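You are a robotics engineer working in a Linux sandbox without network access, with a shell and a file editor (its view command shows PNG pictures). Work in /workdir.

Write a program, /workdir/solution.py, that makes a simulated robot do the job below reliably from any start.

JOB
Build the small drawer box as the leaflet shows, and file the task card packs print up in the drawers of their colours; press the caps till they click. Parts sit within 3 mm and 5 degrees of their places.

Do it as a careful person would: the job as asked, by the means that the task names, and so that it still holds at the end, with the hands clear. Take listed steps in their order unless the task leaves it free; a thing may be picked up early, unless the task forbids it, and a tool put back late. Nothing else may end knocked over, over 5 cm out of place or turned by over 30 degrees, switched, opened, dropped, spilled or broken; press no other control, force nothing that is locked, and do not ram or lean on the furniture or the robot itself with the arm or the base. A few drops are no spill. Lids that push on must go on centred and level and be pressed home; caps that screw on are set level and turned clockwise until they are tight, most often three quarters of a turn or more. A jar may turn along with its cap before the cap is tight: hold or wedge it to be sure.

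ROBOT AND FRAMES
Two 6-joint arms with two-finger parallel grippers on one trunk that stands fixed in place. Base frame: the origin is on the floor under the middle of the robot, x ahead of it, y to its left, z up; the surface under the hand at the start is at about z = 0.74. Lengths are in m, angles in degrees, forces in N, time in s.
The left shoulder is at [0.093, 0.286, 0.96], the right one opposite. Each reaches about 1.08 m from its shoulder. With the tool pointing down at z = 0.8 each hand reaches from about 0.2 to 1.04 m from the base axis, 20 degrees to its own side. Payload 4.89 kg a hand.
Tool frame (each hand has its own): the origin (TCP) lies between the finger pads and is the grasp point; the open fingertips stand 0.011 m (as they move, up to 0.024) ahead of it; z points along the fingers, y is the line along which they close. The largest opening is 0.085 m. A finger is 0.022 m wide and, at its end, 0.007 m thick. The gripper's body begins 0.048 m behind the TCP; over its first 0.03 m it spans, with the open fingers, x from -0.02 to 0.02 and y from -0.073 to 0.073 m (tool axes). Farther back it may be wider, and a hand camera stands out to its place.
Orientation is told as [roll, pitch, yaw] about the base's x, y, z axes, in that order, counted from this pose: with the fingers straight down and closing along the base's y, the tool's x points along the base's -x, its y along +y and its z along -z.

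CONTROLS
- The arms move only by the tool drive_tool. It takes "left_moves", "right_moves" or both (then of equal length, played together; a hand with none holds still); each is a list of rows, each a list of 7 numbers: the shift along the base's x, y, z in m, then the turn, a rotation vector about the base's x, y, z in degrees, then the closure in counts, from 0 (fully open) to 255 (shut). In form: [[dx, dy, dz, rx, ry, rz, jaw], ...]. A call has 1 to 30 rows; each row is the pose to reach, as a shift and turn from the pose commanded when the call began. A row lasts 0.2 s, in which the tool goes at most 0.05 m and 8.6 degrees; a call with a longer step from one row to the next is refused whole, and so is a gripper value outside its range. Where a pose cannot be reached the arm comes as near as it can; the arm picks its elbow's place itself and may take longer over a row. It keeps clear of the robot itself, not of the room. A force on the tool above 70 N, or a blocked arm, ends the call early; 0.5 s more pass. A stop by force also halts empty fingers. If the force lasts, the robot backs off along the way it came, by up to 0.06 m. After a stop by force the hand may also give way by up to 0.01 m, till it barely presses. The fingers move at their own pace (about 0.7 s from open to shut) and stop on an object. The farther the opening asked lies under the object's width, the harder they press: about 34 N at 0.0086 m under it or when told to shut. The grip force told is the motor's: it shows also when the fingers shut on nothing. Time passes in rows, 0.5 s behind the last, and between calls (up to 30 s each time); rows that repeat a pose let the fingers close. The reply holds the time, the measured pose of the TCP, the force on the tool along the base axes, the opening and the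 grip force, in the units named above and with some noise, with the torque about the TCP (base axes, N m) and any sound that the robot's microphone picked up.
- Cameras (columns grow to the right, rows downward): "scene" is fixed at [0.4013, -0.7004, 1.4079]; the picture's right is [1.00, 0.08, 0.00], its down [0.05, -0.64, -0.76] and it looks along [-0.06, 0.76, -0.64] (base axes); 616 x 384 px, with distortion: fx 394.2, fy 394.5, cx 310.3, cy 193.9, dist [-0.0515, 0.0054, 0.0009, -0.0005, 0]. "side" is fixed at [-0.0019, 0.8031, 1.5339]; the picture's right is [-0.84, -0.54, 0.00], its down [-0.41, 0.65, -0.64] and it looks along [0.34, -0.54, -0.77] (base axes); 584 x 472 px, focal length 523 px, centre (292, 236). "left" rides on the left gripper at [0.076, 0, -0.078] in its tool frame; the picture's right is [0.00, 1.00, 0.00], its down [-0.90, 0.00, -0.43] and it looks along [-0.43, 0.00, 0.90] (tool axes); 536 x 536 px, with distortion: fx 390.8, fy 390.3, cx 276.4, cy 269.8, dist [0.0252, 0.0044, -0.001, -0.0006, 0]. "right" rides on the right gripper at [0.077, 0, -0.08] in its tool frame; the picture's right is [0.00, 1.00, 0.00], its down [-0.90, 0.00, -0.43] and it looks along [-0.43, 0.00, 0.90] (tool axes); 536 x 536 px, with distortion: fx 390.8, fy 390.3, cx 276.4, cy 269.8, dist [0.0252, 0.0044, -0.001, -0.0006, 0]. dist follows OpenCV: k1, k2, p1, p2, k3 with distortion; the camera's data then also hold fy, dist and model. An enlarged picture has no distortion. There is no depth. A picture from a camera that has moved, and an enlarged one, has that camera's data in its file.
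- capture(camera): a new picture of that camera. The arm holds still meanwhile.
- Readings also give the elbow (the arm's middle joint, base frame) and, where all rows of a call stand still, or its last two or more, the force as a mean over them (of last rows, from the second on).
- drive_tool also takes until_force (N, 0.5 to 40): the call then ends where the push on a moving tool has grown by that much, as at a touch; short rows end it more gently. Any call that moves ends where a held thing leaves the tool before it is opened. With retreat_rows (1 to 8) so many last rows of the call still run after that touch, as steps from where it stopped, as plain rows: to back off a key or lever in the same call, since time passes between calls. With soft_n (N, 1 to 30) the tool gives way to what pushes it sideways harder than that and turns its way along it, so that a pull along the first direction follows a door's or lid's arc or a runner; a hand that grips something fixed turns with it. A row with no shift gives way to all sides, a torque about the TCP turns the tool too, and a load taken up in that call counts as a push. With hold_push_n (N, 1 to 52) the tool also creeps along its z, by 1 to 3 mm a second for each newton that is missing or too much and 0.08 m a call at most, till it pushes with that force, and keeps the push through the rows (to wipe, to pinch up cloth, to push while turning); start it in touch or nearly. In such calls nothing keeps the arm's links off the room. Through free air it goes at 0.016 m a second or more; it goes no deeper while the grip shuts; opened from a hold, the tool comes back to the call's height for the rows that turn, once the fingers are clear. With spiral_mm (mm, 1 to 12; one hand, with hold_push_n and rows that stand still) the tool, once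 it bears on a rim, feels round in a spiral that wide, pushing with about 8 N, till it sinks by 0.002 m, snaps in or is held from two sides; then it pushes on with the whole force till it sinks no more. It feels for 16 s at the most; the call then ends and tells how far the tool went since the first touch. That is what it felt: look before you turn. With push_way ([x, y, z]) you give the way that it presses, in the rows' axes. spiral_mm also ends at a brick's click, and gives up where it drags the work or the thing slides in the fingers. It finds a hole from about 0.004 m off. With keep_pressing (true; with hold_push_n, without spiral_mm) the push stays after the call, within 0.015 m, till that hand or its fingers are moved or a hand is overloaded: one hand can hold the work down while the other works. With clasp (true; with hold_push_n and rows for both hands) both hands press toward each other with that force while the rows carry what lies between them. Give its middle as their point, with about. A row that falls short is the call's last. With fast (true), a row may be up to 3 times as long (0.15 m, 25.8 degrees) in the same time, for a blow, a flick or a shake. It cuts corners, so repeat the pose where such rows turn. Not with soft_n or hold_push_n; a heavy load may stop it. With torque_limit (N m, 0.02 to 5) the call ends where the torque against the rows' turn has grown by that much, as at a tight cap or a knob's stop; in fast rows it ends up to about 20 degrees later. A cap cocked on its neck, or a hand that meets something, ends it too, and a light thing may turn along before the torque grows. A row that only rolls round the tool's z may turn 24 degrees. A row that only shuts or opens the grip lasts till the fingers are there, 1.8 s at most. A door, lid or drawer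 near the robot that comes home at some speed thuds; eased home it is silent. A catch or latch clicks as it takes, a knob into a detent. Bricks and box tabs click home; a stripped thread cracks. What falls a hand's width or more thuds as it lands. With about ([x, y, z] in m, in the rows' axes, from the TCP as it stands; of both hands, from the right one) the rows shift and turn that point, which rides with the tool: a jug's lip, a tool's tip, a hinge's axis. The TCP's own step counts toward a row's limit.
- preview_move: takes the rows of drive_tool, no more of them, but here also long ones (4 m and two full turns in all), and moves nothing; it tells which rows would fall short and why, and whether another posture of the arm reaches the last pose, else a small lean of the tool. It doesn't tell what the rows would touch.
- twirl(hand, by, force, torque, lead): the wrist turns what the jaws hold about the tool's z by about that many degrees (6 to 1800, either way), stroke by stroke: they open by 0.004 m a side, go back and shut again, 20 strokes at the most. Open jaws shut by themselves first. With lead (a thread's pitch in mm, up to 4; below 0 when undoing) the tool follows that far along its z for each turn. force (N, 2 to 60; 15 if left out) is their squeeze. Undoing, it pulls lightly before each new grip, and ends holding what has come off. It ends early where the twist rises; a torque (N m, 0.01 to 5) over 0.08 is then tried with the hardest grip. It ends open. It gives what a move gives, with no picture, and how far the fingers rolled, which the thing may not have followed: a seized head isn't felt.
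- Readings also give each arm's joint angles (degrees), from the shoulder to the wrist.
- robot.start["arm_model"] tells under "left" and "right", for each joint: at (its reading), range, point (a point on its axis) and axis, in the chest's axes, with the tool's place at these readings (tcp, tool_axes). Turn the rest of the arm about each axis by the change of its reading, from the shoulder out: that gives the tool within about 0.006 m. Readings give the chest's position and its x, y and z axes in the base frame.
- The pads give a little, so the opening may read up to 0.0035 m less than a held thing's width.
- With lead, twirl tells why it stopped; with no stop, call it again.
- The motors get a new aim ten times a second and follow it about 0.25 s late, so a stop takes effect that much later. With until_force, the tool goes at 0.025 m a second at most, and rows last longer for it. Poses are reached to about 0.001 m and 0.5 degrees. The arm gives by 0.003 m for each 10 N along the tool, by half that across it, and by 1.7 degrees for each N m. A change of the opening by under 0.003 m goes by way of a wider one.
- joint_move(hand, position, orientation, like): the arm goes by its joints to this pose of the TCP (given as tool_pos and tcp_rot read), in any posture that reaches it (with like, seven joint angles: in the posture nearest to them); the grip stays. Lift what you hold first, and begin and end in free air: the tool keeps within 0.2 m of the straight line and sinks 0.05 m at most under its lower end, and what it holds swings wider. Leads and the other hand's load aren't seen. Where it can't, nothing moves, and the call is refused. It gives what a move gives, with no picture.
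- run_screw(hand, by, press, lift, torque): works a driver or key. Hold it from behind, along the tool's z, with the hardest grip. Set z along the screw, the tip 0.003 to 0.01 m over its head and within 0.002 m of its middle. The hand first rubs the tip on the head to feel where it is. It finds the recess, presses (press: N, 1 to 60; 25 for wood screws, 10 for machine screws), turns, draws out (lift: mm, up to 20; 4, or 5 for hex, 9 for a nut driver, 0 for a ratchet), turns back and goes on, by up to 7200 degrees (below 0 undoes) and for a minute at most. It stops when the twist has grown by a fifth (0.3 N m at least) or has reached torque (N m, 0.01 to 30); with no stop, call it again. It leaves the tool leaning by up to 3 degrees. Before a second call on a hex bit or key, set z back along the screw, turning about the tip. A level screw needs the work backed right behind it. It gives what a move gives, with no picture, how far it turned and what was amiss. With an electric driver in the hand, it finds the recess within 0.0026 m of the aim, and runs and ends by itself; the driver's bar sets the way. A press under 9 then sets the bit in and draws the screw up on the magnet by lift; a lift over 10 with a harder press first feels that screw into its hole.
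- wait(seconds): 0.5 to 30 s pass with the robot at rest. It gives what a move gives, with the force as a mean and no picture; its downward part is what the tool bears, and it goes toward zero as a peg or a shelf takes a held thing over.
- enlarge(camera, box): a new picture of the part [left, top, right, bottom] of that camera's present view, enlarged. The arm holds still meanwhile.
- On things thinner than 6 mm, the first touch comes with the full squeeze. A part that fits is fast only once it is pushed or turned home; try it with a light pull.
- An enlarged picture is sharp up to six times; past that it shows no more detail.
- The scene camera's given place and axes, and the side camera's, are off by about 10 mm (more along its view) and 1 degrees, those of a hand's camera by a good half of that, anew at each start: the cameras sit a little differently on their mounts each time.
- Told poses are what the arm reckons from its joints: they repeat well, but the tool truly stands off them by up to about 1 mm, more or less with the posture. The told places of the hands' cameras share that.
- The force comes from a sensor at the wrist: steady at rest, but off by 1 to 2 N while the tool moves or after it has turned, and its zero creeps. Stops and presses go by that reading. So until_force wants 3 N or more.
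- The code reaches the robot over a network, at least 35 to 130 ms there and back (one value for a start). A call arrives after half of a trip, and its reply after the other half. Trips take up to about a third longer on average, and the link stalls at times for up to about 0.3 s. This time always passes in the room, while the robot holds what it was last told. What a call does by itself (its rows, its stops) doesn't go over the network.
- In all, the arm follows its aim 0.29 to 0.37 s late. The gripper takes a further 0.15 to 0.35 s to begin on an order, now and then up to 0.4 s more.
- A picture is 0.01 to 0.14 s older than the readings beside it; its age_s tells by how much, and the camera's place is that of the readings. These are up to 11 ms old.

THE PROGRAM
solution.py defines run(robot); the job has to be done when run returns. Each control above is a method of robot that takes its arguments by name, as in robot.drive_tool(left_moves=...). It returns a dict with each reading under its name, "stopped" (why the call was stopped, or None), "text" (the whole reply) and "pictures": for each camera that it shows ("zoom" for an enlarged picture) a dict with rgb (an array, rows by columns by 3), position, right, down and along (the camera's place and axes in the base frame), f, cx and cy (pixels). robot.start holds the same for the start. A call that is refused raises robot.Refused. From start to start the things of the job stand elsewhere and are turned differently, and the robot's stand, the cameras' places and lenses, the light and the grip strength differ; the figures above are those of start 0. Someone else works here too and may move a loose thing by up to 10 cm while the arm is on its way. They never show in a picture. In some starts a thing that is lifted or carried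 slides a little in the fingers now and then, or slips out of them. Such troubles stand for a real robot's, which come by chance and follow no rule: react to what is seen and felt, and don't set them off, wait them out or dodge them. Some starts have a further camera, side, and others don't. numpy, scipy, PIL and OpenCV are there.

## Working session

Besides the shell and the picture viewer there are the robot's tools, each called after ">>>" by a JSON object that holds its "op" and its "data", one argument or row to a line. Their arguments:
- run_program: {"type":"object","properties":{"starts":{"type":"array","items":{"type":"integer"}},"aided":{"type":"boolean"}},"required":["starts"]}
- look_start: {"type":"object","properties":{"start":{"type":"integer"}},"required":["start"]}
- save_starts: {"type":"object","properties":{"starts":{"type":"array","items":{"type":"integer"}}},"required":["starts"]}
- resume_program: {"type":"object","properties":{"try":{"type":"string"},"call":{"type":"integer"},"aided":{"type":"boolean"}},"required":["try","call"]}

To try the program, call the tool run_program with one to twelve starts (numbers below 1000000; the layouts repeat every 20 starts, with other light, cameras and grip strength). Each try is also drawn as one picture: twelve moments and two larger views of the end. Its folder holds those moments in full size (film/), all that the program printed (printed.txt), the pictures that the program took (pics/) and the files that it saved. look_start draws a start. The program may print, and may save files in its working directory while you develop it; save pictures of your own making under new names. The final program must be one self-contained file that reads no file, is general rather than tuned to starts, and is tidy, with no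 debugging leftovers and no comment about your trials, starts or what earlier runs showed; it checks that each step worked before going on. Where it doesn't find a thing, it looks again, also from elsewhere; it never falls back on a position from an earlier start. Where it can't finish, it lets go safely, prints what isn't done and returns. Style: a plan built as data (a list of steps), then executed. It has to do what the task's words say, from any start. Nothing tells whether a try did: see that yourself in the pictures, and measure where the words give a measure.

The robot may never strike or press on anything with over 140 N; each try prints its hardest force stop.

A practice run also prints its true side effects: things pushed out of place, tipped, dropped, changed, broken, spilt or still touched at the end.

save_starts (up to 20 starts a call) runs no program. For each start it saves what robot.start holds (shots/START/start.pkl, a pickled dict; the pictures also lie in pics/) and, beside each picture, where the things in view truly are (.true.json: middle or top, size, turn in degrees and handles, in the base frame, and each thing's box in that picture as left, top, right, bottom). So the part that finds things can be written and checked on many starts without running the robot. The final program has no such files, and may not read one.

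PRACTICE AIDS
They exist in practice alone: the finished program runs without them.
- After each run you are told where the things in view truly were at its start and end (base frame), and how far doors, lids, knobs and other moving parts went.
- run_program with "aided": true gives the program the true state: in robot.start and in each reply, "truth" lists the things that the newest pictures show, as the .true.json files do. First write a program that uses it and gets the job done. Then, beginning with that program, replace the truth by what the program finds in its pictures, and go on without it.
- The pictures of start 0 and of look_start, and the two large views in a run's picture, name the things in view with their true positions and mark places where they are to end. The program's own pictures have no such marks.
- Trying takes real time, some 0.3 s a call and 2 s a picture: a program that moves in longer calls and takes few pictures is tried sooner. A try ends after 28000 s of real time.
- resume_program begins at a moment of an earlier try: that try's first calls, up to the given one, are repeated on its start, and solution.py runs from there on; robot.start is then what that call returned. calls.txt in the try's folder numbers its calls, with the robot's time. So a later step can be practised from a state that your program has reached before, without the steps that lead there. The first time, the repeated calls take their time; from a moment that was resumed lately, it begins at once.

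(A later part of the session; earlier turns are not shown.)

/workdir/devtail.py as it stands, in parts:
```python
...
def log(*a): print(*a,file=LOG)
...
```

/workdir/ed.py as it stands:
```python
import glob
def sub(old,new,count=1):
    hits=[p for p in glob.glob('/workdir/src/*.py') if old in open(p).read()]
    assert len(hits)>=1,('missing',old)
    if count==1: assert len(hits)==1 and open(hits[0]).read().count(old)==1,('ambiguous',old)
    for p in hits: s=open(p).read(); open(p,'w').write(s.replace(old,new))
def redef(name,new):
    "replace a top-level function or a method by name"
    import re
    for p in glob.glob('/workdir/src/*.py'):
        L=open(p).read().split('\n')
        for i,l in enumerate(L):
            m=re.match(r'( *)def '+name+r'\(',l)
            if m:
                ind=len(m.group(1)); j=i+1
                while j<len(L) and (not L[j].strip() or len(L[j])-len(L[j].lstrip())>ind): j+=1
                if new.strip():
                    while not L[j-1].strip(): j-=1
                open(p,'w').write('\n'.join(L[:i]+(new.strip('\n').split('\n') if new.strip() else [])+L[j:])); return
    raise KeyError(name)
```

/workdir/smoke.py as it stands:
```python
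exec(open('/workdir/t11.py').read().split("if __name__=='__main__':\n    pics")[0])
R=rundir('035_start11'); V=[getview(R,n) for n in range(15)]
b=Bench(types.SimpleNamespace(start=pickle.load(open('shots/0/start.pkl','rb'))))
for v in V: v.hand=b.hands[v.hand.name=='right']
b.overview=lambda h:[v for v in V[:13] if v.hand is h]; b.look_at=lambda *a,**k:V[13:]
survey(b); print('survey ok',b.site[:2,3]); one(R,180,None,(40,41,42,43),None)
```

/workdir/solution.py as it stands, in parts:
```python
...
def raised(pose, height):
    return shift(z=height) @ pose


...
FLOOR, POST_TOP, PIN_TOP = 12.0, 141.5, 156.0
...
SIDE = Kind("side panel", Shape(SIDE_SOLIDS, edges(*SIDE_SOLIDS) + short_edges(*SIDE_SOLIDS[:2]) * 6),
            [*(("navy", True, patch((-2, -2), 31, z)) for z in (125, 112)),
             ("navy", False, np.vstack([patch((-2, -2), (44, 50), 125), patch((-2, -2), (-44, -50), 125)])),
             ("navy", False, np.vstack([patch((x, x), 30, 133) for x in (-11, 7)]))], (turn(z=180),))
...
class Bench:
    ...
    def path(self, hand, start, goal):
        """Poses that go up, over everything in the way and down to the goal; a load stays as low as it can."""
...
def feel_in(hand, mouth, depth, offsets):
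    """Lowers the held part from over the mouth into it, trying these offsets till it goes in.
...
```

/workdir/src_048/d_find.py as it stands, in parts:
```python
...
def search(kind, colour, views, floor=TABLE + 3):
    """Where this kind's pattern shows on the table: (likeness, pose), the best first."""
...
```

```bash
cd /workdir; F='s/stopped in row \([0-9]*\).*/STOP\1/'; awk '/DROP back/{c=1} c' runs/052_start583/log.txt | grep -av "loose\|refine\|agree\|rise\| route \|PREVIEW\|approach\|spot id\|until_force': \(8\|10\)}   $" | awk '/measure/{m++; if(m>1) next} !/measure/{m=0} {print}' | sed "$F" | cut -c1-135 | head -75
```

```text
  DROP back panel row 7/27
  FAIL slide in the back panel : Setback('dropped by the harness') ['fit_panel:1867', 'travel:1245', 'route:1234', '_dr:2293']
STEP free the hands t=458 cpu=74 call=100
    #101 release l [ 593.7    5.9 1013.1] F[-0.1 -0.1 -0.5] g14.1    
STEP find what has moved t=462 cpu=74 call=103
  TRACE 2 v[26, 27, 28, 29] back panel
  TRACED back panel True at [594.2 -16.5 798.3] tilt 34 truth [([0.594, -0.017, 0.799], 35)]
STEP slide in the back panel t=486 cpu=78 call=115
  fit332 sweep frame x1 s=0.86 n=1767 d=[ 0.  -0.7 -0.8 -0.  -0.  -0.2] at [603.8 193.8 739.2]
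  fit333 close_look back v[32] s=0.92 n=54 d=[-1.1 -0.5  0.8 -0.4  0.3 -0.1] at [593.2  19.1 745.5]
  fit334 stays back v[33] s=0.82 n=33 d=[ 0.   0.4  0.1 -0.2 -0.  -0.7] at [593.2  19.4 745.8]
    #136 take r [653.8 -53.7 853.2] F[ 0.2  0.7 -0.1] g3.5    
  RESCUE back panel tilt 34 -> 0 tool 45 -> 30 gap 4
    #137 lift r [653.2 -53.8 882.4] F[-0.1  0.6 -1.3] g3.5    
  fit335 measure back v[34, 35] s=0.88 n=200 d=[ 4.4  0.  -3.2 -0.  -2.1  0. ] at [676.1 189.3 909.6]
  fit342 aim frame v[34] s=0.75 n=654 d=[ 0.2 -0.2 -0.2 -0.1 -0.1 -0. ] at [603.6 193.7 739.8]
    #143 fit_panel r [ 651.2  134.7 1039.3] F[ 0.6  1.3 -1.4] g3.5    
    #147 feel_in r [ 650.9  134.2 1011.3] F[-0.1 -0.6  1.1] g3.5 {'until_force': 5}   
    #148 fit_panel r [ 651.   133.9 1011.2] F[0.  0.6 1. ] g3.5 {'until_force': 15} STOP4
    #149 fit_panel r [ 650.9  133.7 1011.2] F[0.1 0.3 1.2] g3.5 {'until_force': 6} STOP4
  FAIL slide in the back panel : Setback('the back panel sticks in its grooves') ['fit_panel:1879']
STEP free the hands t=577 cpu=83 call=149
    #153 put_back r [655.2 -54.7 886.3] F[ 1.9 -2.7  5.4] g15.6 {'until_force': 8} STOP7
    #154 release r [655.4 -54.8 886.1] F[-0.5  0.1 -0.1] g29.3    
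STEP find what has moved t=601 cpu=83 call=156
  TRACE 2 v[36, 37, 38, 39] back panel
  TRACED back panel True at [590.5  -6.9 869.3] tilt 69 truth [([0.59, -0.007, 0.87], 69)]
STEP slide in the back panel t=630 cpu=87 call=170
  fit350 sweep frame x1 s=0.94 n=2066 d=[-0.4  0.9 -0.1  0.   0.   0.1] at [604.7 194.3 739.7]
    #183 drag_clear r [591.   -5.9 971.9] F[ 0.1 -0.9 -0.6] g0.0    
    #184 drag_clear r [590.8  -5.9 898.4] F[ 0.2 -0.3  1.8] g0.0 {'until_force': 4} STOP21
    #185 drag_clear r [520.   19.4 887. ] F[ 1.  -0.2  1.7] g0.0 {'hold_push_n': 6, 'push_way': [0, 0, -1]}   
    #186 drag_clear r [478.1  34.9 859. ] F[ 1.2 -0.4  0.8] g0.0 {'hold_push_n': 6, 'push_way': [0, 0, -1]}   
  FAIL slide in the back panel : Setback('the back panel is out of reach') ['fit_panel:1863', 'fetch:1703', 'lay_aside:1691', 'lose:147
STEP find what has moved t=691 cpu=94 call=188
  TRACE 2 v[42, 43, 44, 45] back panel
  TRACED back panel True at [577.2  -3.4 868. ] tilt 71 truth [([0.577, -0.003, 0.868], 71)]
STEP slide in the right side panel t=719 cpu=97 call=202
  fit353 sweep frame x1 s=0.95 n=1994 d=[-0.  -0.  -0.1  0.1  0.1  0.1] at [604.6 194.2 739.9]
  FAIL slide in the right side panel : Setback('the side panel is out of reach') ['fit_panel:1863', 'fetch:1703', 'lay_aside:1691', 'lo
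STEP find what has moved t=755 cpu=121 call=208
  TRACE 3 v[48, 49, 50, 51] side panel
  TRACED side panel True at [576.1 -33.7 818.3] tilt 23 truth [([0.573, -0.03, 0.81], 4)]
STEP slide in the right side panel t=819 cpu=143 call=222
  fit426 sweep frame x1 s=0.92 n=2019 d=[ 0.6  0.  -0.5  0.  -0.1 -0. ] at [604.5 193.5 739.5]
    #237 drag_clear r [599.7 -56.3 980.9] F[ 1.  -0.1  0.7] g0.0    
    #238 drag_clear r [600.2 -56.6 911.9] F[-0.1 -0.2  0.3] g0.0 {'until_force': 4} STOP20
    #239 drag_clear r [524.5 -56.6 853.1] F[-0.3 -0.3  0. ] g0.0 {'hold_push_n': 6, 'push_way': [0, 0, -1]}   
    #240 drag_clear r [480.5 -56.5 869.8] F[-0.5 -0.2  0. ] g0.0 {'hold_push_n': 6, 'push_way': [0, 0, -1]}   
  FAIL slide in the right side panel : Setback('the side panel is out of reach') ['fit_panel:1863', 'fetch:1703', 'lay_aside:1691', 'lo
STEP find what has moved t=931 cpu=175 call=242
  TRACE 3 v[54, 55, 56, 57] side panel
  TRACED side panel False at [456.1 -33.7 818.3] tilt 23 truth [([0.572, -0.023, 0.811], 4)]
STEP slide in the right side panel t=985 cpu=202 call=256
  fit505 sweep frame x1 s=0.94 n=2072 d=[ 0.   0.3 -0.1  0.1 -0.1 -0. ] at [604.8 193.6 739.9]
  fit506 close_look side v[60] s=0.88 n=223 d=[-0.7  0.9  0.6  0.3  0.4 -0.2] at [562.9  56.  746.1]
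  fit507 stays side v[61] s=0.79 n=185 d=[-0.1 -0.1 -0.4 -0.  -0.1 -0.1] at [563.   55.8 745.7]
    #273 take l [562.4  73.2 872.7] F[-0.4  0.6  2. ] g77.2    
  RESCUE side panel tilt 4 -> 90 tool 34 -> 60 gap 77
    #274 lift l [561.8  73.7 901.9] F[ 0.5 -0.1 -1.2] g77.2    
  fit508 measure side v[62] s=0.75 n=178 d=[-0.9  0.1 -1.   0.1 -0.   0. ] at [436.4 -47.5 795. ]
    #282 lay_down l [431.   80.9 794.7] F[-6.7 -2.9 -2.4] g77.2    
    #283 lay_down l [429.9  81.3 764. ] F[-0.1  0.9  0.9] g77.2 {'until_force': 5}   
    #284 release l [429.8  81.1 762.9] F[-0.6  0.3 -0.5] g85.1    
  fit615 close_look side v[63] s=0.90 n=245 d=[15.6  0.2  1.7  0.  -8.5 -0.1] at [436.3 -44.7 771.8]
  fit616 close_look side v[64] s=0.78 n=213 d=[ 1.8 -0.7  0.7 -0.2 -1.8  0.2] at [435.5 -43.8 773.5]
  fit617 stays side v[65] s=0.96 n=256 d=[-0.7 -0.3 -0.  -0.1  0.3 -0.1] at [435.3 -43.9 772.8]
    #298 take r [436.1 -37.3 782.3] F[-1.2 -0.2  3.2] g77.2    
  RESCUE side panel tilt 100 -> 180 tool 35 -> 45 gap 77
    #299 lift r [436.  -37.7 811.7] F[-0.9  0.7 -1.4] g77.2    
  fit618 measure side v[66, 67] s=0.95 n=453 d=[-0.3  0.9 -1.8  0.5 -0.5 -0.3] at [605.9 110.8 910.1]
  fit625 aim frame v[66] s=0.88 n=162 d=[-1.  -1.  -0.1 -0.1  0.2 -0.3] at [603.6 194.7 739.9]
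    #307 fit_panel r [ 603.   124.3 1029.3] F[-0.7 -3.2 -0.8] g77.2    
    #311 feel_in r [ 604.1  124.7 1000.3] F[-0.4  0.  -0.6] g77.2 {'until_force': 5}   
    #312 fit_panel r [603.5 124.1 916.2] F[1.2 0.8 0. ] g77.2 {'until_force': 15}   
```

View /workdir/runs/052_start583/film.png

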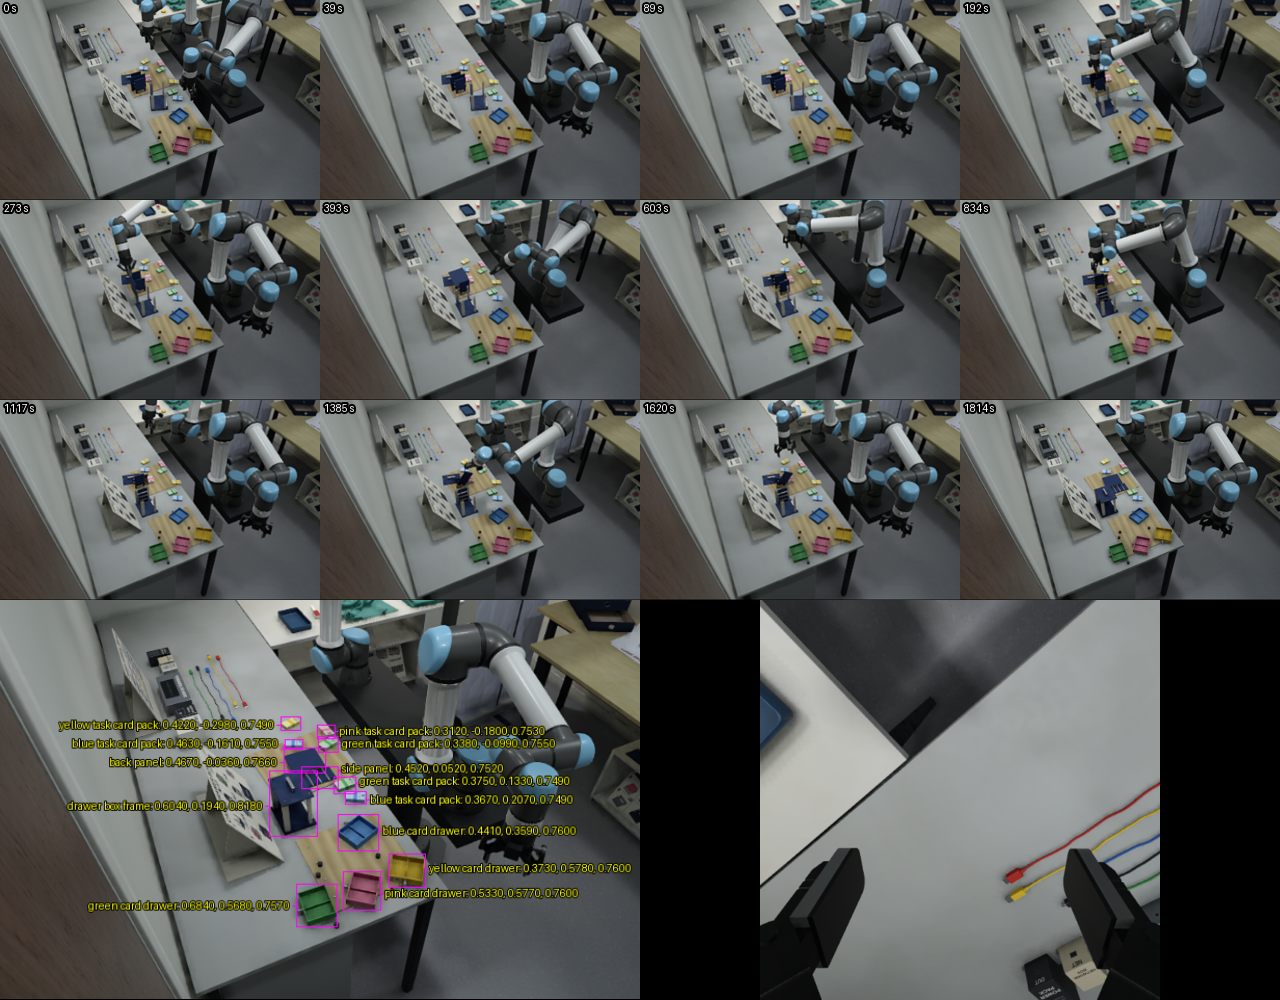

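```bash
cd /workdir && ls && grep -n "def feel_in" -A40 src/*.py | head -80 && grep -n "def fit_panel" -A75 src/f_job.py
```

```text
__pycache__
build.sh
cal.py
cal2.py
dev.py
devtail.py
dims.py
e1.py
e2.py
ed.py
extra.py
extra_harness.py
fails.sh
final_049.py
fing.py
fl.sh
grid.py
harness.py
held.py
lg.sh
m2.py
m3.py
m4.py
m5.py
m6.py
meas1.py
mkstate.py
mock.py
mont.py
off.py
pics
runs
sf.py
shots
smoke.py
solution.py
src
src_023
src_025
src_026mid
src_027
src_035
src_039
src_045
src_046
src_048
st
start0
t1.py
t10.py
t11.py
t12.py
t13.py
t14.py
t15.py
t2.py
t20.py
t21.py
t22.py
t23.py
t24.py
t3.py
t4.py
t5.py
t6.py
t7.py
t8.py
t9.py
tab.py
tr.py
v
x0.py
src/f_job.py:249:def feel_in(hand, mouth, depth, offsets):
src/f_job.py-250-    """Lowers the held part from over the mouth into it, trying these offsets till it goes in.
src/f_job.py-251-
src/f_job.py-252-    It always comes down in stages, because the joints have some play and settle only while they turn one way.
src/f_job.py-253-    """
src/f_job.py-254-    for offset in offsets:
src/f_job.py-255-        place = mouth @ shift(*offset)
src/f_job.py-256-        hand.move(holding(hand, raised(place, 14)), step=5, rest=0, until_force=10)
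src/f_job.py-257-        for height in (7, 2):
src/f_job.py-258-            hand.move(holding(hand, raised(place, height)), step=5, rest=0, until_force=8)
src/f_job.py-259-        hand.move(holding(hand, raised(place, -depth)), step=1.2, rest=1, until_force=5)
src/f_job.py-260-        if not hand.stopped:
src/f_job.py-261-            return shift(*offset)
src/f_job.py-262-    raise Setback(f"the {hand.load.name} does not go in")
src/f_job.py-263-
src/f_job.py-264-
src/f_job.py-265-def leave_seated(bench, hand, carrier, seat, wider=14.0):
src/f_job.py-266-    """Lets go of the held thing in its seat and measures how it sits."""
src/f_job.py-267-    thing = hand.load
src/f_job.py-268-    bench.release(hand, carrier, wider)
src/f_job.py-269-    thing.offset = seat
src/f_job.py-270-    bench.rise(hand)
src/f_job.py-271-    check_seated(bench, thing, seat, [hand.look(thing.hull(12))])
src/f_job.py-272-
src/f_job.py-273-
src/f_job.py-274-def check_seated(bench, thing, seat, views):
src/f_job.py-275-    """Measures the thing in these views and, unless they show it in its seat, along with its carrier in new ones."""
src/f_job.py-276-    method = settle_flat if thing.kind in (SIDE, BACK, PLATE) else settle
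src/f_job.py-277-    if bench.confirm(thing, views, method) and lies_at(thing, thing.carrier.pose @ seat):
src/f_job.py-278-        return
src/f_job.py-279-    views = bench.look_at(thing, 3, 30)
src/f_job.py-280-    bench.confirm(thing.carrier, views, settle_flat)
src/f_job.py-281-    thing.offset = max(seat, thing.offset,
src/f_job.py-282-                       key=lambda guess: settle(thing.kind, thing.carrier.pose @ guess, views, bench.screens(thing)).evidence)
src/f_job.py-283-    if not bench.confirm(thing, views):
src/f_job.py-284-        bench.lose(thing, "is not to be seen in its place")
src/f_job.py-285-    if not lies_at(thing, thing.carrier.pose @ seat):
src/f_job.py-286-        raise Setback(f"the {thing.name} does not sit in its place")
src/f_job.py-287-
src/f_job.py-288-
src/f_job.py-289-# ---------------------------------------------------------------- the steps
356:def fit_panel(bench, panel, slot):
357-    """A fallen panel is taken by any grip that starts it in its grooves, and slides down the rest of the way."""
358-    def clear(height):
359-        return bench.gaps(hand.body(holding(hand, raised(goal, height)), hand.gap + 8), hand).min() > 0.5 + height / 15
360-
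361-    goals, holds = turns(panel, bench.frame.pose @ slot), None
362-    if not bench.choose(panel, goals, panel.kind.grips):
363-        goals, holds = [raised(pose, 60) for goal in goals for pose in panel.kind.turned(goal, FLIPS[:2])], panel.kind.all_grips
364-    if panel.kind is BACK or holds:
365-        prepare(bench, panel, goals, holds)
366-    hand, goal = fetch(bench, panel, goals, holds)
367-    panel.offset = min(panel.kind.turned(panel.offset, FLIPS), key=lambda offset: angle(holding(hand, goal) @ offset, bench.frame.pose @ slot))
368-    panel.bound = bench.frame, slot
369-    # Outside the frame the panel's near end stands out against the light table.
370-    bench.travel(hand, holding(hand, bench.frame.pose @ shift(*24 * unit(slot[:2, 3]), PIN_TOP + 4) @ slot))
371-    ends, whole = panel.hull(7), hand.look()
372-    bench.check_load(hand, whole, hand.look(ends if holds else ends[apply(inverse(hand.pose), ends)[:, 0] > 0]))
373-    aim(bench, whole)
374-    goal = bench.frame.pose @ slot
375-    hand.move(holding(hand, raised(goal, PIN_TOP - 4)))
376-    offsets = [(0, 0), (0.6, 0), (-0.6, 0), (0, 0.9), (0, -0.9), (1.2, 0), (-1.2, 0), (0.6, 0.9), (-0.6, -0.9), (-0.6, 0.9), (0.6, -0.9)]
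377-    goal = goal @ feel_in(hand, raised(goal, POST_TOP - FLOOR), 7, offsets if panel.kind is SIDE else [o[::-1] for o in offsets])
378-    goal = raised(goal, next(filter(clear, range(0, 70, 5)), 70) + 5 if holds else 0)
379-    hand.move(holding(hand, raised(goal, 4)), step=5, rest=0, until_force=15)
380-    hand.move(holding(hand, raised(goal, -5)), step=1.5, until_force=6)
381-    if panel.pose[2, 3] > bench.frame.pose[2, 3] + 100:
382-        raise Setback(f"the {panel.name} sticks in its grooves")
383-    leave_seated(bench, hand, bench.frame, slot)
384-
385-
386-def in_frame(bench, thing, seat):
387-    return thing.carrier is bench.frame and not thing.lost and lies_at(thing, bench.frame.pose @ seat)
388-
389-
390-def threading(shelf, side):
391-    """Poses in the frame that lead a drawer in with one back corner first.
392-
393-    The corner goes to its post and down onto its runner, which line the drawer up before the rest follows.
394-    """
395-    high, dip = (3, 10) if shelf[2, 3] > FLOOR else (-0.3, -1)
396-    stages = [(-3, -52, 8, 5, dip), (-3, -52, high, 5, dip), (-3, -40, high, 5, dip), (2, -40, high, 5, dip),
397-              (2, -40, high, 0, dip), (1, -40, -0.5, 0, dip), (0.5, -38, -0.3, 0, 0)]
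398-    return [shelf @ shift((52.5 + x) * side, y, z) @ turn(z=yaw * side) @ turn(x=pitch) @ shift(-52.5 * side, -43.75)
399-            for x, y, z, yaw, pitch in stages]
400-
401-
402-def start_drawer(bench, drawer, shelf, ajar):
403-    """Brings the empty drawer so far onto its runners that it stays there."""
404-    frame, seat = bench.frame, shelf @ shift(y=ajar)
405-    drawer.bound = frame, seat
406-    if drawer.carrier:
407-        lay_aside(bench, drawer)
408-    clear_lane(bench, frame.pose, drawer)
409-    prepare(bench, drawer, [frame.pose @ seat], FRONT_GRIPS)
410-    hand, _ = fetch(bench, drawer, [frame.pose @ seat], FRONT_GRIPS)
411-    outside, gripped = frame.pose @ shelf @ shift(0, -122, 12), drawer.offset
412-    bench.travel(hand, holding(hand, outside))
413-    bench.check_load(hand, hand.look())
414-    if lies_at(drawer, hand.pose @ gripped, 1.5, 1.0):
415-        drawer.offset = gripped
416-    bench.tried[drawer] += 1
417-    way = [holding(hand, frame.pose @ pose) for pose in (*threading(shelf, SIDES[bench.tried[drawer] % 2]), raised(seat, 0.3))]
418-    hand.move(way[0], step=10, rest=0)
419-    hand.drive(through(way, 4, 3), until_force=14)
420-    if hand.stopped or not bench.stays(frame, hand.look(), 7):
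421-        hand.move(shift(*(outside[:2, 3] - drawer.pose[:2, 3])) @ hand.pose, step=5)
422-        bench.lose(frame, f"has caught the {drawer.name} at its opening")
423-    bench.release(hand, frame)
424-    bench.rise(hand)
425-    drawer.offset = seat @ turn(x=2)
426-    measure_drawer(bench, drawer, hand)
427-
428-
429-def on_shelf(bench, drawer, shelf, ajar):
430-    """Whether the drawer's back end lies on its runners."""
431-    if drawer.carrier is not bench.frame or drawer.lost:
```

```bash
cd /workdir && sed -n 138,156p runs/052_start583/calls.txt | cut -c1-330; grep -n "def put_back" -A32 src/*.py; grep -n "POST_TOP\s*[,=]\|PIN_TOP\s*[,=]" src/*.py | head -3; grep -n "feel_in" src/*.py
```

```text
138 262.3 s preview_move
139 269.0 s drive_tool
140 272.9 s drive_tool
141 273.0 s capture
142 273.2 s enlarge
143 275.4 s drive_tool
144 276.5 s drive_tool
145 277.6 s drive_tool
146 278.7 s drive_tool
147 280.9 s drive_tool
148 282.3 s drive_tool
149 283.8 s drive_tool
150 284.1 s preview_move
151 290.9 s drive_tool
152 292.2 s drive_tool
153 294.1 s drive_tool
154 296.1 s drive_tool
155 297.4 s drive_tool
156 299.1 s drive_tool
src/f_job.py:291:def put_back(bench):
src/f_job.py-292-    """Sets down what a hand still holds where it came from."""
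src/f_job.py-293-    for hand in bench.hands:
src/f_job.py-294-        if hand.load:
src/f_job.py-295-            thing = hand.load
src/f_job.py-296-            if hand.gap > 1:
src/f_job.py-297-                bench.travel(hand, raised(hand.source, 50))
src/f_job.py-298-                hand.move(raised(hand.pose, TABLE - 1 - thing.hull()[:, 2].min()), step=4, until_force=8)
src/f_job.py-299-            bench.release(hand)
src/f_job.py-300-            thing.lost = True
src/f_job.py-301-            bench.rise(hand)
src/f_job.py-302-
src/f_job.py-303-
src/f_job.py-304-def hands_empty(bench):
src/f_job.py-305-    return not any(hand.load for hand in bench.hands)
src/f_job.py-306-
src/f_job.py-307-
src/f_job.py-308-def survey(bench):
src/f_job.py-309-    views, spots = [], []
src/f_job.py-310-    for hand in bench.hands:
src/f_job.py-311-        own = bench.overview(hand)
src/f_job.py-312-        hand.mount = CAMERA_MOUNT
src/f_job.py-313-        spots.append(calibrate(hand, own))
src/f_job.py-314-        hand.white = table_colour(own)
src/f_job.py-315-        views += own
src/f_job.py-316-    bench.leaflet = find_leaflet(np.vstack(spots), views)
src/f_job.py-317-    for name, things in itertools.groupby([thing for thing in bench.parts if thing.lost], lambda thing: thing.name):
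src/f_job.py-318-        if name == SIDE.name:
src/f_job.py-319-            views += bench.look_at(bench.back, 2, 70)
src/f_job.py-320-        if not bench.spot(list(things), views):
src/f_job.py-321-            raise Setback(f"a {name} is not to be seen")
src/f_job.py-322-    slots = [bench.back.pose @ turn(z=90), *(side.pose @ shift(SIDE.centre[0]) for side in bench.sides)]
src/f_job.py-323-    bench.racks = [Thing(RACK, offset=slot, lost=False) for slot in slots]
src/c_parts.py:83:FLOOR, POST_TOP, PIN_TOP = 12.0, 141.5, 156.0
src/c_parts.py:91:    [BASE, *POSTS, *(box((x - 2.5, x + 2.5), (y - 2.5, y + 2.5), (POST_TOP, PIN_TOP)) for x, y in PINS)],
src/c_parts.py:94:     *(line for x, y in PINS for line in ring(x, y, PIN_TOP, 1.6))]),
src/f_job.py:249:def feel_in(hand, mouth, depth, offsets):
src/f_job.py:377:    goal = goal @ feel_in(hand, raised(goal, POST_TOP - FLOOR), 7, offsets if panel.kind is SIDE else [o[::-1] for o in offsets])
src/f_job.py:554:    goal = goal @ feel_in(hand, raised(goal, PIN_TOP - POST_TOP), 7, [(0, 0), (1.5, 0), (-1.5, 0), (0, 1.5), (0, -1.5)])
src/f_job.py:575:    goal = goal @ feel_in(hand, raised(goal, PIN_TOP - seat[2, 3]), 5, [(0, 0), (1.4, 0), (-1.4, 0), (0, 1.4), (0, -1.4)])
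```

```bash
cd /workdir && cat lg.sh; head -c 600 runs/052_start583/printed.txt; grep -n "^#14[0-9]\|^#15[0-2]" runs/052_start583/printed.txt | cut -c1-260; ls runs/052_start583
```

```text
#!/bin/bash
# lg.sh START "from step text" [max lines]
f=$(ls -d /workdir/runs/*_start$1 | tail -1)/log.txt
sed -n "/STEP.*$2/,\$p" $f | sed -E 's/  +/ /g; s/\[ /[/g; s/ \]/]/g; s/\{.until_force.: ([0-9]+)\}/uf\1/; s/stopped in row [0-9]+ \([a-z]+ hand\): /STOP /' | cut -c1-170 | head -n ${3:-150}
While trying to slide in the back panel: dropped by the harness.
While trying to slide in the back panel: the back panel sticks in its grooves.
While trying to slide in the back panel: the back panel is out of reach.
While trying to slide in the right side panel: the side panel is out of reach.
While trying to slide in the right side panel: the side panel is out of reach.
While trying to slide in the left side panel: the side panel is out of reach.
While trying to slide in the left side panel: the side panel is not where it was seen.
While trying to slide in the left side panel: the side panelcalls.txt
film
film.png
log.txt
pics
printed.txt
solution.py
v
```

```bash
cd /workdir && grep -n "#1[2-4][0-9] \|#150 " -A1 runs/052_start583/log.txt | sed -E 's/  +/ /g; s/\[ /[/g; s/ \]/]/g' | cut -c1-240 | tail -48
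```

```text
216: #120 route r [640.6 131.9 1040.] F[-0.6 1.6 0.3] g85.1 
217- PREVIEW ['right_moves'] 17 right hand would fall short: row 4, 5, 6, 7, 8, 9, 10, 11, 12, 13, 14, 15, 16, 17 (row 4: joint 3 at its end (1 is at the shoulder); short by 0.004 m and 6.0 degrees; another posture of the arm reaches the la
218: #124 route r [462.5 24.4 1040.2] F[-0.4 -0.2 1.5] g85.1 
219: #125 route r [471.4 192.8 1039.9] F[0.2 0.6 1.9] g85.1 
220- fit332 sweep frame x1 s=0.86 n=1767 d=[0. -0.7 -0.8 -0. -0. -0.2] at [603.8 193.8 739.2]
221: #129 route r [640.1 -67.6 1039.7] F[-1.6 1.7 0.7] g85.1 
222: #130 route r [653.6 -90.1 905.5] F[-1.3 0.9 0.] g85.1 
223- fit333 close_look back v[32] s=0.92 n=54 d=[-1.1 -0.5 0.8 -0.4 0.3 -0.1] at [593.2 19.1 745.5]
224: #132 approach r [653.6 -90.1 905.6] F[-1.2 0.6 0.2] g18.5 
225: #133 approach r [653. -73.1 882.5] F[-0.2 -0.7 0.5] g18.5 {'until_force': 10} 
226: #134 approach r [653.7 -53.7 852.9] F[0.6 0.8 -0.4] g18.5 {'until_force': 8} 
227- fit334 stays back v[33] s=0.82 n=33 d=[0. 0.4 0.1 -0.2 -0. -0.7] at [593.2 19.4 745.8]
228: #136 take r [653.8 -53.7 853.2] F[0.2 0.7 -0.1] g3.5 
229- RESCUE back panel tilt 34 -> 0 tool 45 -> 30 gap 4
230: #137 lift r [653.2 -53.8 882.4] F[-0.1 0.6 -1.3] g3.5 
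231: #139 route r [665.3 62.3 1058.2] F[0.1 0.1 -1.2] g3.5 
232: #140 route r [675.7 133.9 1042.1] F[0.1 1. -1.1] g3.5 
233- fit335 measure back v[34, 35] s=0.88 n=200 d=[4.4 0. -3.2 -0. -2.1 0.] at [676.1 189.3 909.6]
--
241: #143 fit_panel r [651.2 134.7 1039.3] F[0.6 1.3 -1.4] g3.5 
242: #144 feel_in r [651.4 134.5 1030.4] F[0.6 -0.2 0.4] g3.5 {'until_force': 10} 
243: #145 feel_in r [651.2 134.6 1023.8] F[-0.6 0.4 -1.2] g3.5 {'until_force': 8} 
244: #146 feel_in r [651.5 134.2 1018.1] F[0.1 0.6 -0.6] g3.5 {'until_force': 8} 
245: #147 feel_in r [650.9 134.2 1011.3] F[-0.1 -0.6 1.1] g3.5 {'until_force': 5} 
246: #148 fit_panel r [651. 133.9 1011.2] F[0. 0.6 1.] g3.5 {'until_force': 15} stopped in row 4 (right hand): the force on the tool changed by as much as was asked; the 
247: #149 fit_panel r [650.9 133.7 1011.2] F[0.1 0.3 1.2] g3.5 {'until_force': 6} stopped in row 4 (right hand): the force on the tool changed by as much as was asked; the 
248- FAIL slide in the back panel : Setback('the back panel sticks in its grooves') ['fit_panel:1879']
```

```bash
cd /workdir && python3 - <<'E'
import re,glob
out=[]
for f in sorted(glob.glob('runs/05[0-2]_start*/log.txt')+glob.glob('runs/04[5-8]_start*/log.txt')):
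    L=[l for l in open(f) if l.lstrip().startswith('#')]
    for a,b in zip(L,L[1:]):
        if 'feel_in' in b and "'until_force': 5" in b:
            z=lambda l: float(re.findall(r'[-\d.]+',re.search(r'\[(.*?)\]',l).group(1))[2])
            out.append((round(z(a)-z(b),1),'stopped' in b, f[5:18], b.split()[0]))
import collections
print(sorted(collections.Counter((round(d*2)/2,s) for d,s,_,_ in out).items()))
E
grep -n "def drive" -A42 src/a_core.py; grep -n "def move" -A14 src/a_core.py; grep -n "def note\|def absorb\|def read" -A16 src/a_core.py | head -60
```

```text
[((1.0, True), 1), ((1.5, True), 2), ((2.5, True), 4), ((3.0, True), 8), ((3.5, True), 15), ((4.0, True), 11), ((4.5, True), 13), ((5.0, True), 8), ((5.5, False), 1), ((5.5, True), 8), ((6.0, False), 15), ((6.0, True), 1), ((6.5, False), 30), ((6.5, True), 2), ((7.0, False), 26), ((7.5, False), 33), ((7.5, True), 1), ((8.0, False), 33), ((8.5, False), 58), ((9.0, False), 58), ((9.5, False), 43), ((10.0, False), 20), ((10.5, False), 6)]
167:    def drive(self, poses, **options):
168-        """Plays one row for each pose, till they are done or the robot stops."""
169-        poses = list(poses)
170-        while poses:
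171-            count = next((k for k, pose in enumerate(poses[:30]) if angle(pose, self.pose) > 170), 30)
172-            lead_in = between(self.pose, poses[0], 49.5, 8.5)[:-1]
173-            if lead_in:
174-                poses = lead_in + poses
175-                continue
176-            self.read(self.robot.drive_tool(**self.rows(poses[:count]), **options))
177-            last, poses = poses[:count][-1], poses[count:]
178-            if f"{self.name} hand out of reach" in self.text and (distance(last, self.pose) > 8 or angle(last, self.pose) > 3):
179-                raise Setback(f"the {self.name} hand fell short")
180-            if self.stopped and "left the tool" in self.stopped:
181-                raise Setback(f"something slipped out of the {self.name} hand")
182-            if self.stopped and not options:
183-                raise Setback(f"the {self.name} hand was {self.stopped}")
184-            if self.stopped:
185-                return
186-
187-    def move(self, pose, step=45.0, rest=2, **options):
188-        self.drive(between(self.pose, pose, step, 8) + [pose] * rest, **options)
189-
190-    def set_gap(self, gap):
191-        """Sets the opening that the next rows ask for."""
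192-        self.jaw = round(float(np.interp(gap, [0, 18.4, 42.3, 65.2, FULL_GAP], [255, 200, 130, 60, 0])))
193-
194-    def grip(self, gap):
195-        self.set_gap(gap)
196-        self.drive([self.pose])
197-
198-    def joints(self, pose):
199-        """Points along the wrist and the near end of the forearm."""
200-        heading = np.radians(self.heading(pose))
201-        across, wrist = np.array([-np.sin(heading), np.cos(heading), 0]), apply(pose, [0, 0, -240])
202-        knuckle = wrist - 100 * unit(np.cross(pose[:3, 2], across))
203-        return np.array([wrist, knuckle, *(knuckle + across * self.side * out for out in (65, 130))])
204-
205-    def body(self, pose, gap):
206-        """Points on the gripper and the wrist with the tool in this pose."""
207-        housings = self.joints(pose)[:, None] + 65 * unit(skin(box(1, 1, 1), 1))
208-        return np.vstack([apply(pose, gripper_points(round(gap))), *housings])
209-
187:    def move(self, pose, step=45.0, rest=2, **options):
188-        self.drive(between(self.pose, pose, step, 8) + [pose] * rest, **options)
189-
190-    def set_gap(self, gap):
191-        """Sets the opening that the next rows ask for."""
192-        self.jaw = round(float(np.interp(gap, [0, 18.4, 42.3, 65.2, FULL_GAP], [255, 200, 130, 60, 0])))
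193-
194-    def grip(self, gap):
195-        self.set_gap(gap)
196-        self.drive([self.pose])
197-
198-    def joints(self, pose):
199-        """Points along the wrist and the near end of the forearm."""
200-        heading = np.radians(self.heading(pose))
201-        across, wrist = np.array([-np.sin(heading), np.cos(heading), 0]), apply(pose, [0, 0, -240])
149:    def read(self, reply):
150-        self.pose = shift(*np.multiply(reply[self.name + "_tool_pos"], 1000))
151-        spin = Rotation.from_euler("xyz", reply[self.name + "_tcp_rot"], degrees=True)
152-        self.pose[:3, :3] = spin.as_matrix() @ DOWN[:3, :3]
153-        self.gap = reply[self.name + "_finger_gap"] * 1000
154-        self.force = np.array(reply[self.name + "_wrist_force"])
155-        self.stopped, self.text = reply["stopped"], reply["text"]
156-        heard = str(reply.get("heard"))
157-        self.clicks += heard.count("snap") - heard.count("pop")
158-
159-    def rows(self, poses):
160-        rows, spin = [], np.zeros(3)
161-        for pose in poses:
162-            short = rotation_of(pose @ inverse(self.pose))
163-            spin = min(short, short - 360 * unit(short), key=lambda way: np.linalg.norm(way - spin))
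164-            rows.append([*(pose[:3, 3] - self.pose[:3, 3]) / 1000, *spin, self.jaw])
165-        return {self.name + "_moves": np.round(rows, 6).tolist()}
```

```bash
cd /workdir && cat > /tmp/e.py <<'E'
import sys; sys.path.insert(0,'/workdir')
from ed import *
sub("""    goal = goal @ feel_in(hand, raised(goal, POST_TOP - FLOOR), 7, offsets if panel.kind is SIDE else [o[::-1] for o in offsets])
""","""    offsets = offsets if panel.kind is SIDE else [offset[::-1] for offset in offsets]
    goal = goal @ feel_in(hand, raised(goal, POST_TOP - FLOOR), 12 if holds else 8, offsets)
""")
E
python3 /tmp/e.py && ./build.sh final && python3 smoke.py; python3 mock.py 5 2>&1 | tail -3; cat build.sh; wc -l solution.py; grep -n "open(\|pickle\|truth\|log(\|imwrite\|\.save(\|DEV\|harness\|TODO" solution.py | head; cp solution.py final_053.py; cp -r src src_053; tail -75 solution.py
```

```text
2164 solution.py
survey ok [454.03  24.94]
035_start11 180 side panel True 6s err [   1. -180.   -0.] tilt 18 0.47/1787 c15 e12 | 0.87/1785 c1 e1
5 1 ['pink pack'] [517.58  95.66] rows 3906 cpu 30
#!/bin/bash
# usage: build.sh final | build.sh dev "skip1,skip2"
cd /workdir; cat src/*.py > solution.py
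if [ "$1" != final ]; then cat devtail.py >> solution.py; echo "SKIP=[w for w in '$2'.split(',') if w]" >> solution.py; [ -f extra.py ] && cat extra.py >> solution.py; fi
python3 -m py_compile solution.py && wc -l solution.py
2164 solution.py
820:    casts, cast = np.log(pixels[:, ::2] + 1) - np.log(pixels[:, 1:2] + 1), np.zeros(2)


def clicked(bench, cap):
    return cap.fast


def clear_hands(bench):
    bench.make_way(None)


def hands_clear(bench):
    return all(distance(hand.pose, hand.rest) < 30 for hand in bench.hands)


# ---------------------------------------------------------------- the plan

TRIES, ROUNDS = 8, 180


@dataclass(eq=False)
class Step:
    """What to do and how to tell that it is done; after as many failures as its patience, the next steps go ahead."""
    text: str
    action: object
    done: object
    arguments: tuple = ()
    patience: float = np.inf


def make_plan(bench):
    plan = [Step("free the hands", put_back, hands_empty),
            Step("find the parts", survey, surveyed),
            Step("find what has moved", find_strays, all_found),
            Step("stand the frame with its front to the robot", stand_frame, frame_stands)]
    # A panel that has fallen may come within reach once the others are in.
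    panels = list(zip(("back", "right side", "left side"), (bench.back, *bench.sides), (BACK_SLOT, *SIDE_SLOTS)))
    plan += [Step(f"slide in the {name} panel", fit_panel, in_frame, (panel, slot), patience)
             for patience in (3, np.inf) for name, panel, slot in panels]
    for colour, shelf, ajar in zip(COLOURS, SHELVES, AJAR):
        drawer, packs = bench.drawers[colour], list(enumerate(bench.packs[colour], 1))
        plan.append(Step(f"start the {colour} drawer on its runners", start_drawer, on_shelf, (drawer, shelf, ajar)))
        plan += [Step(f"file {colour} pack {k}", file_pack, filed, (pack, drawer)) for k, pack in packs]
        plan += [Step(f"centre {colour} pack {k}", centre_pack, centred, (pack, drawer), patience=5) for k, pack in packs]
        plan.append(Step(f"shut the {colour} drawer", shut_drawer, is_shut, (drawer, shelf)))
    plan.append(Step("set the top plate on the pins", fit_plate, in_frame, (bench.plate, PLATE_SEAT)))
    for k, (cap, seat) in enumerate(zip(bench.caps, CAP_SEATS), 1):
        plan += [Step(f"set cap {k} on its pin", set_cap, in_frame, (cap, seat)),
                 Step(f"press cap {k} till it clicks", press_cap, clicked, (cap,), patience=3)]
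    return plan + [Step("take the hands away", clear_hands, hands_clear)]


def run(robot):
    """Always does the first step of the plan that is not done, so a mishap leads back to the step that mends it."""
    def open_steps():
        return [step for step in plan if not step.done(bench, *step.arguments)]

    def attempt(step):
        try:
            step.action(bench, *step.arguments)
        except (Setback, robot.Refused) as setback:
            print(f"While trying to {step.text}: {setback}.")
        return step.done(bench, *step.arguments)

    bench = Bench(robot)
    plan, failures = make_plan(bench), Counter()
    for _ in range(ROUNDS):
        step = next((step for step in open_steps() if failures[step] < step.patience), None)
        if not step or failures[step] == TRIES:
            break
        failures[step] = 0 if attempt(step) else failures[step] + 1
    for step in (plan[0], plan[-1]):
        if step in open_steps():
            attempt(step)
    undone = "; ".join(dict.fromkeys(step.text for step in open_steps()))
    print(f"Not done: {undone}." if undone else "The box is built and the packs are filed.")
```

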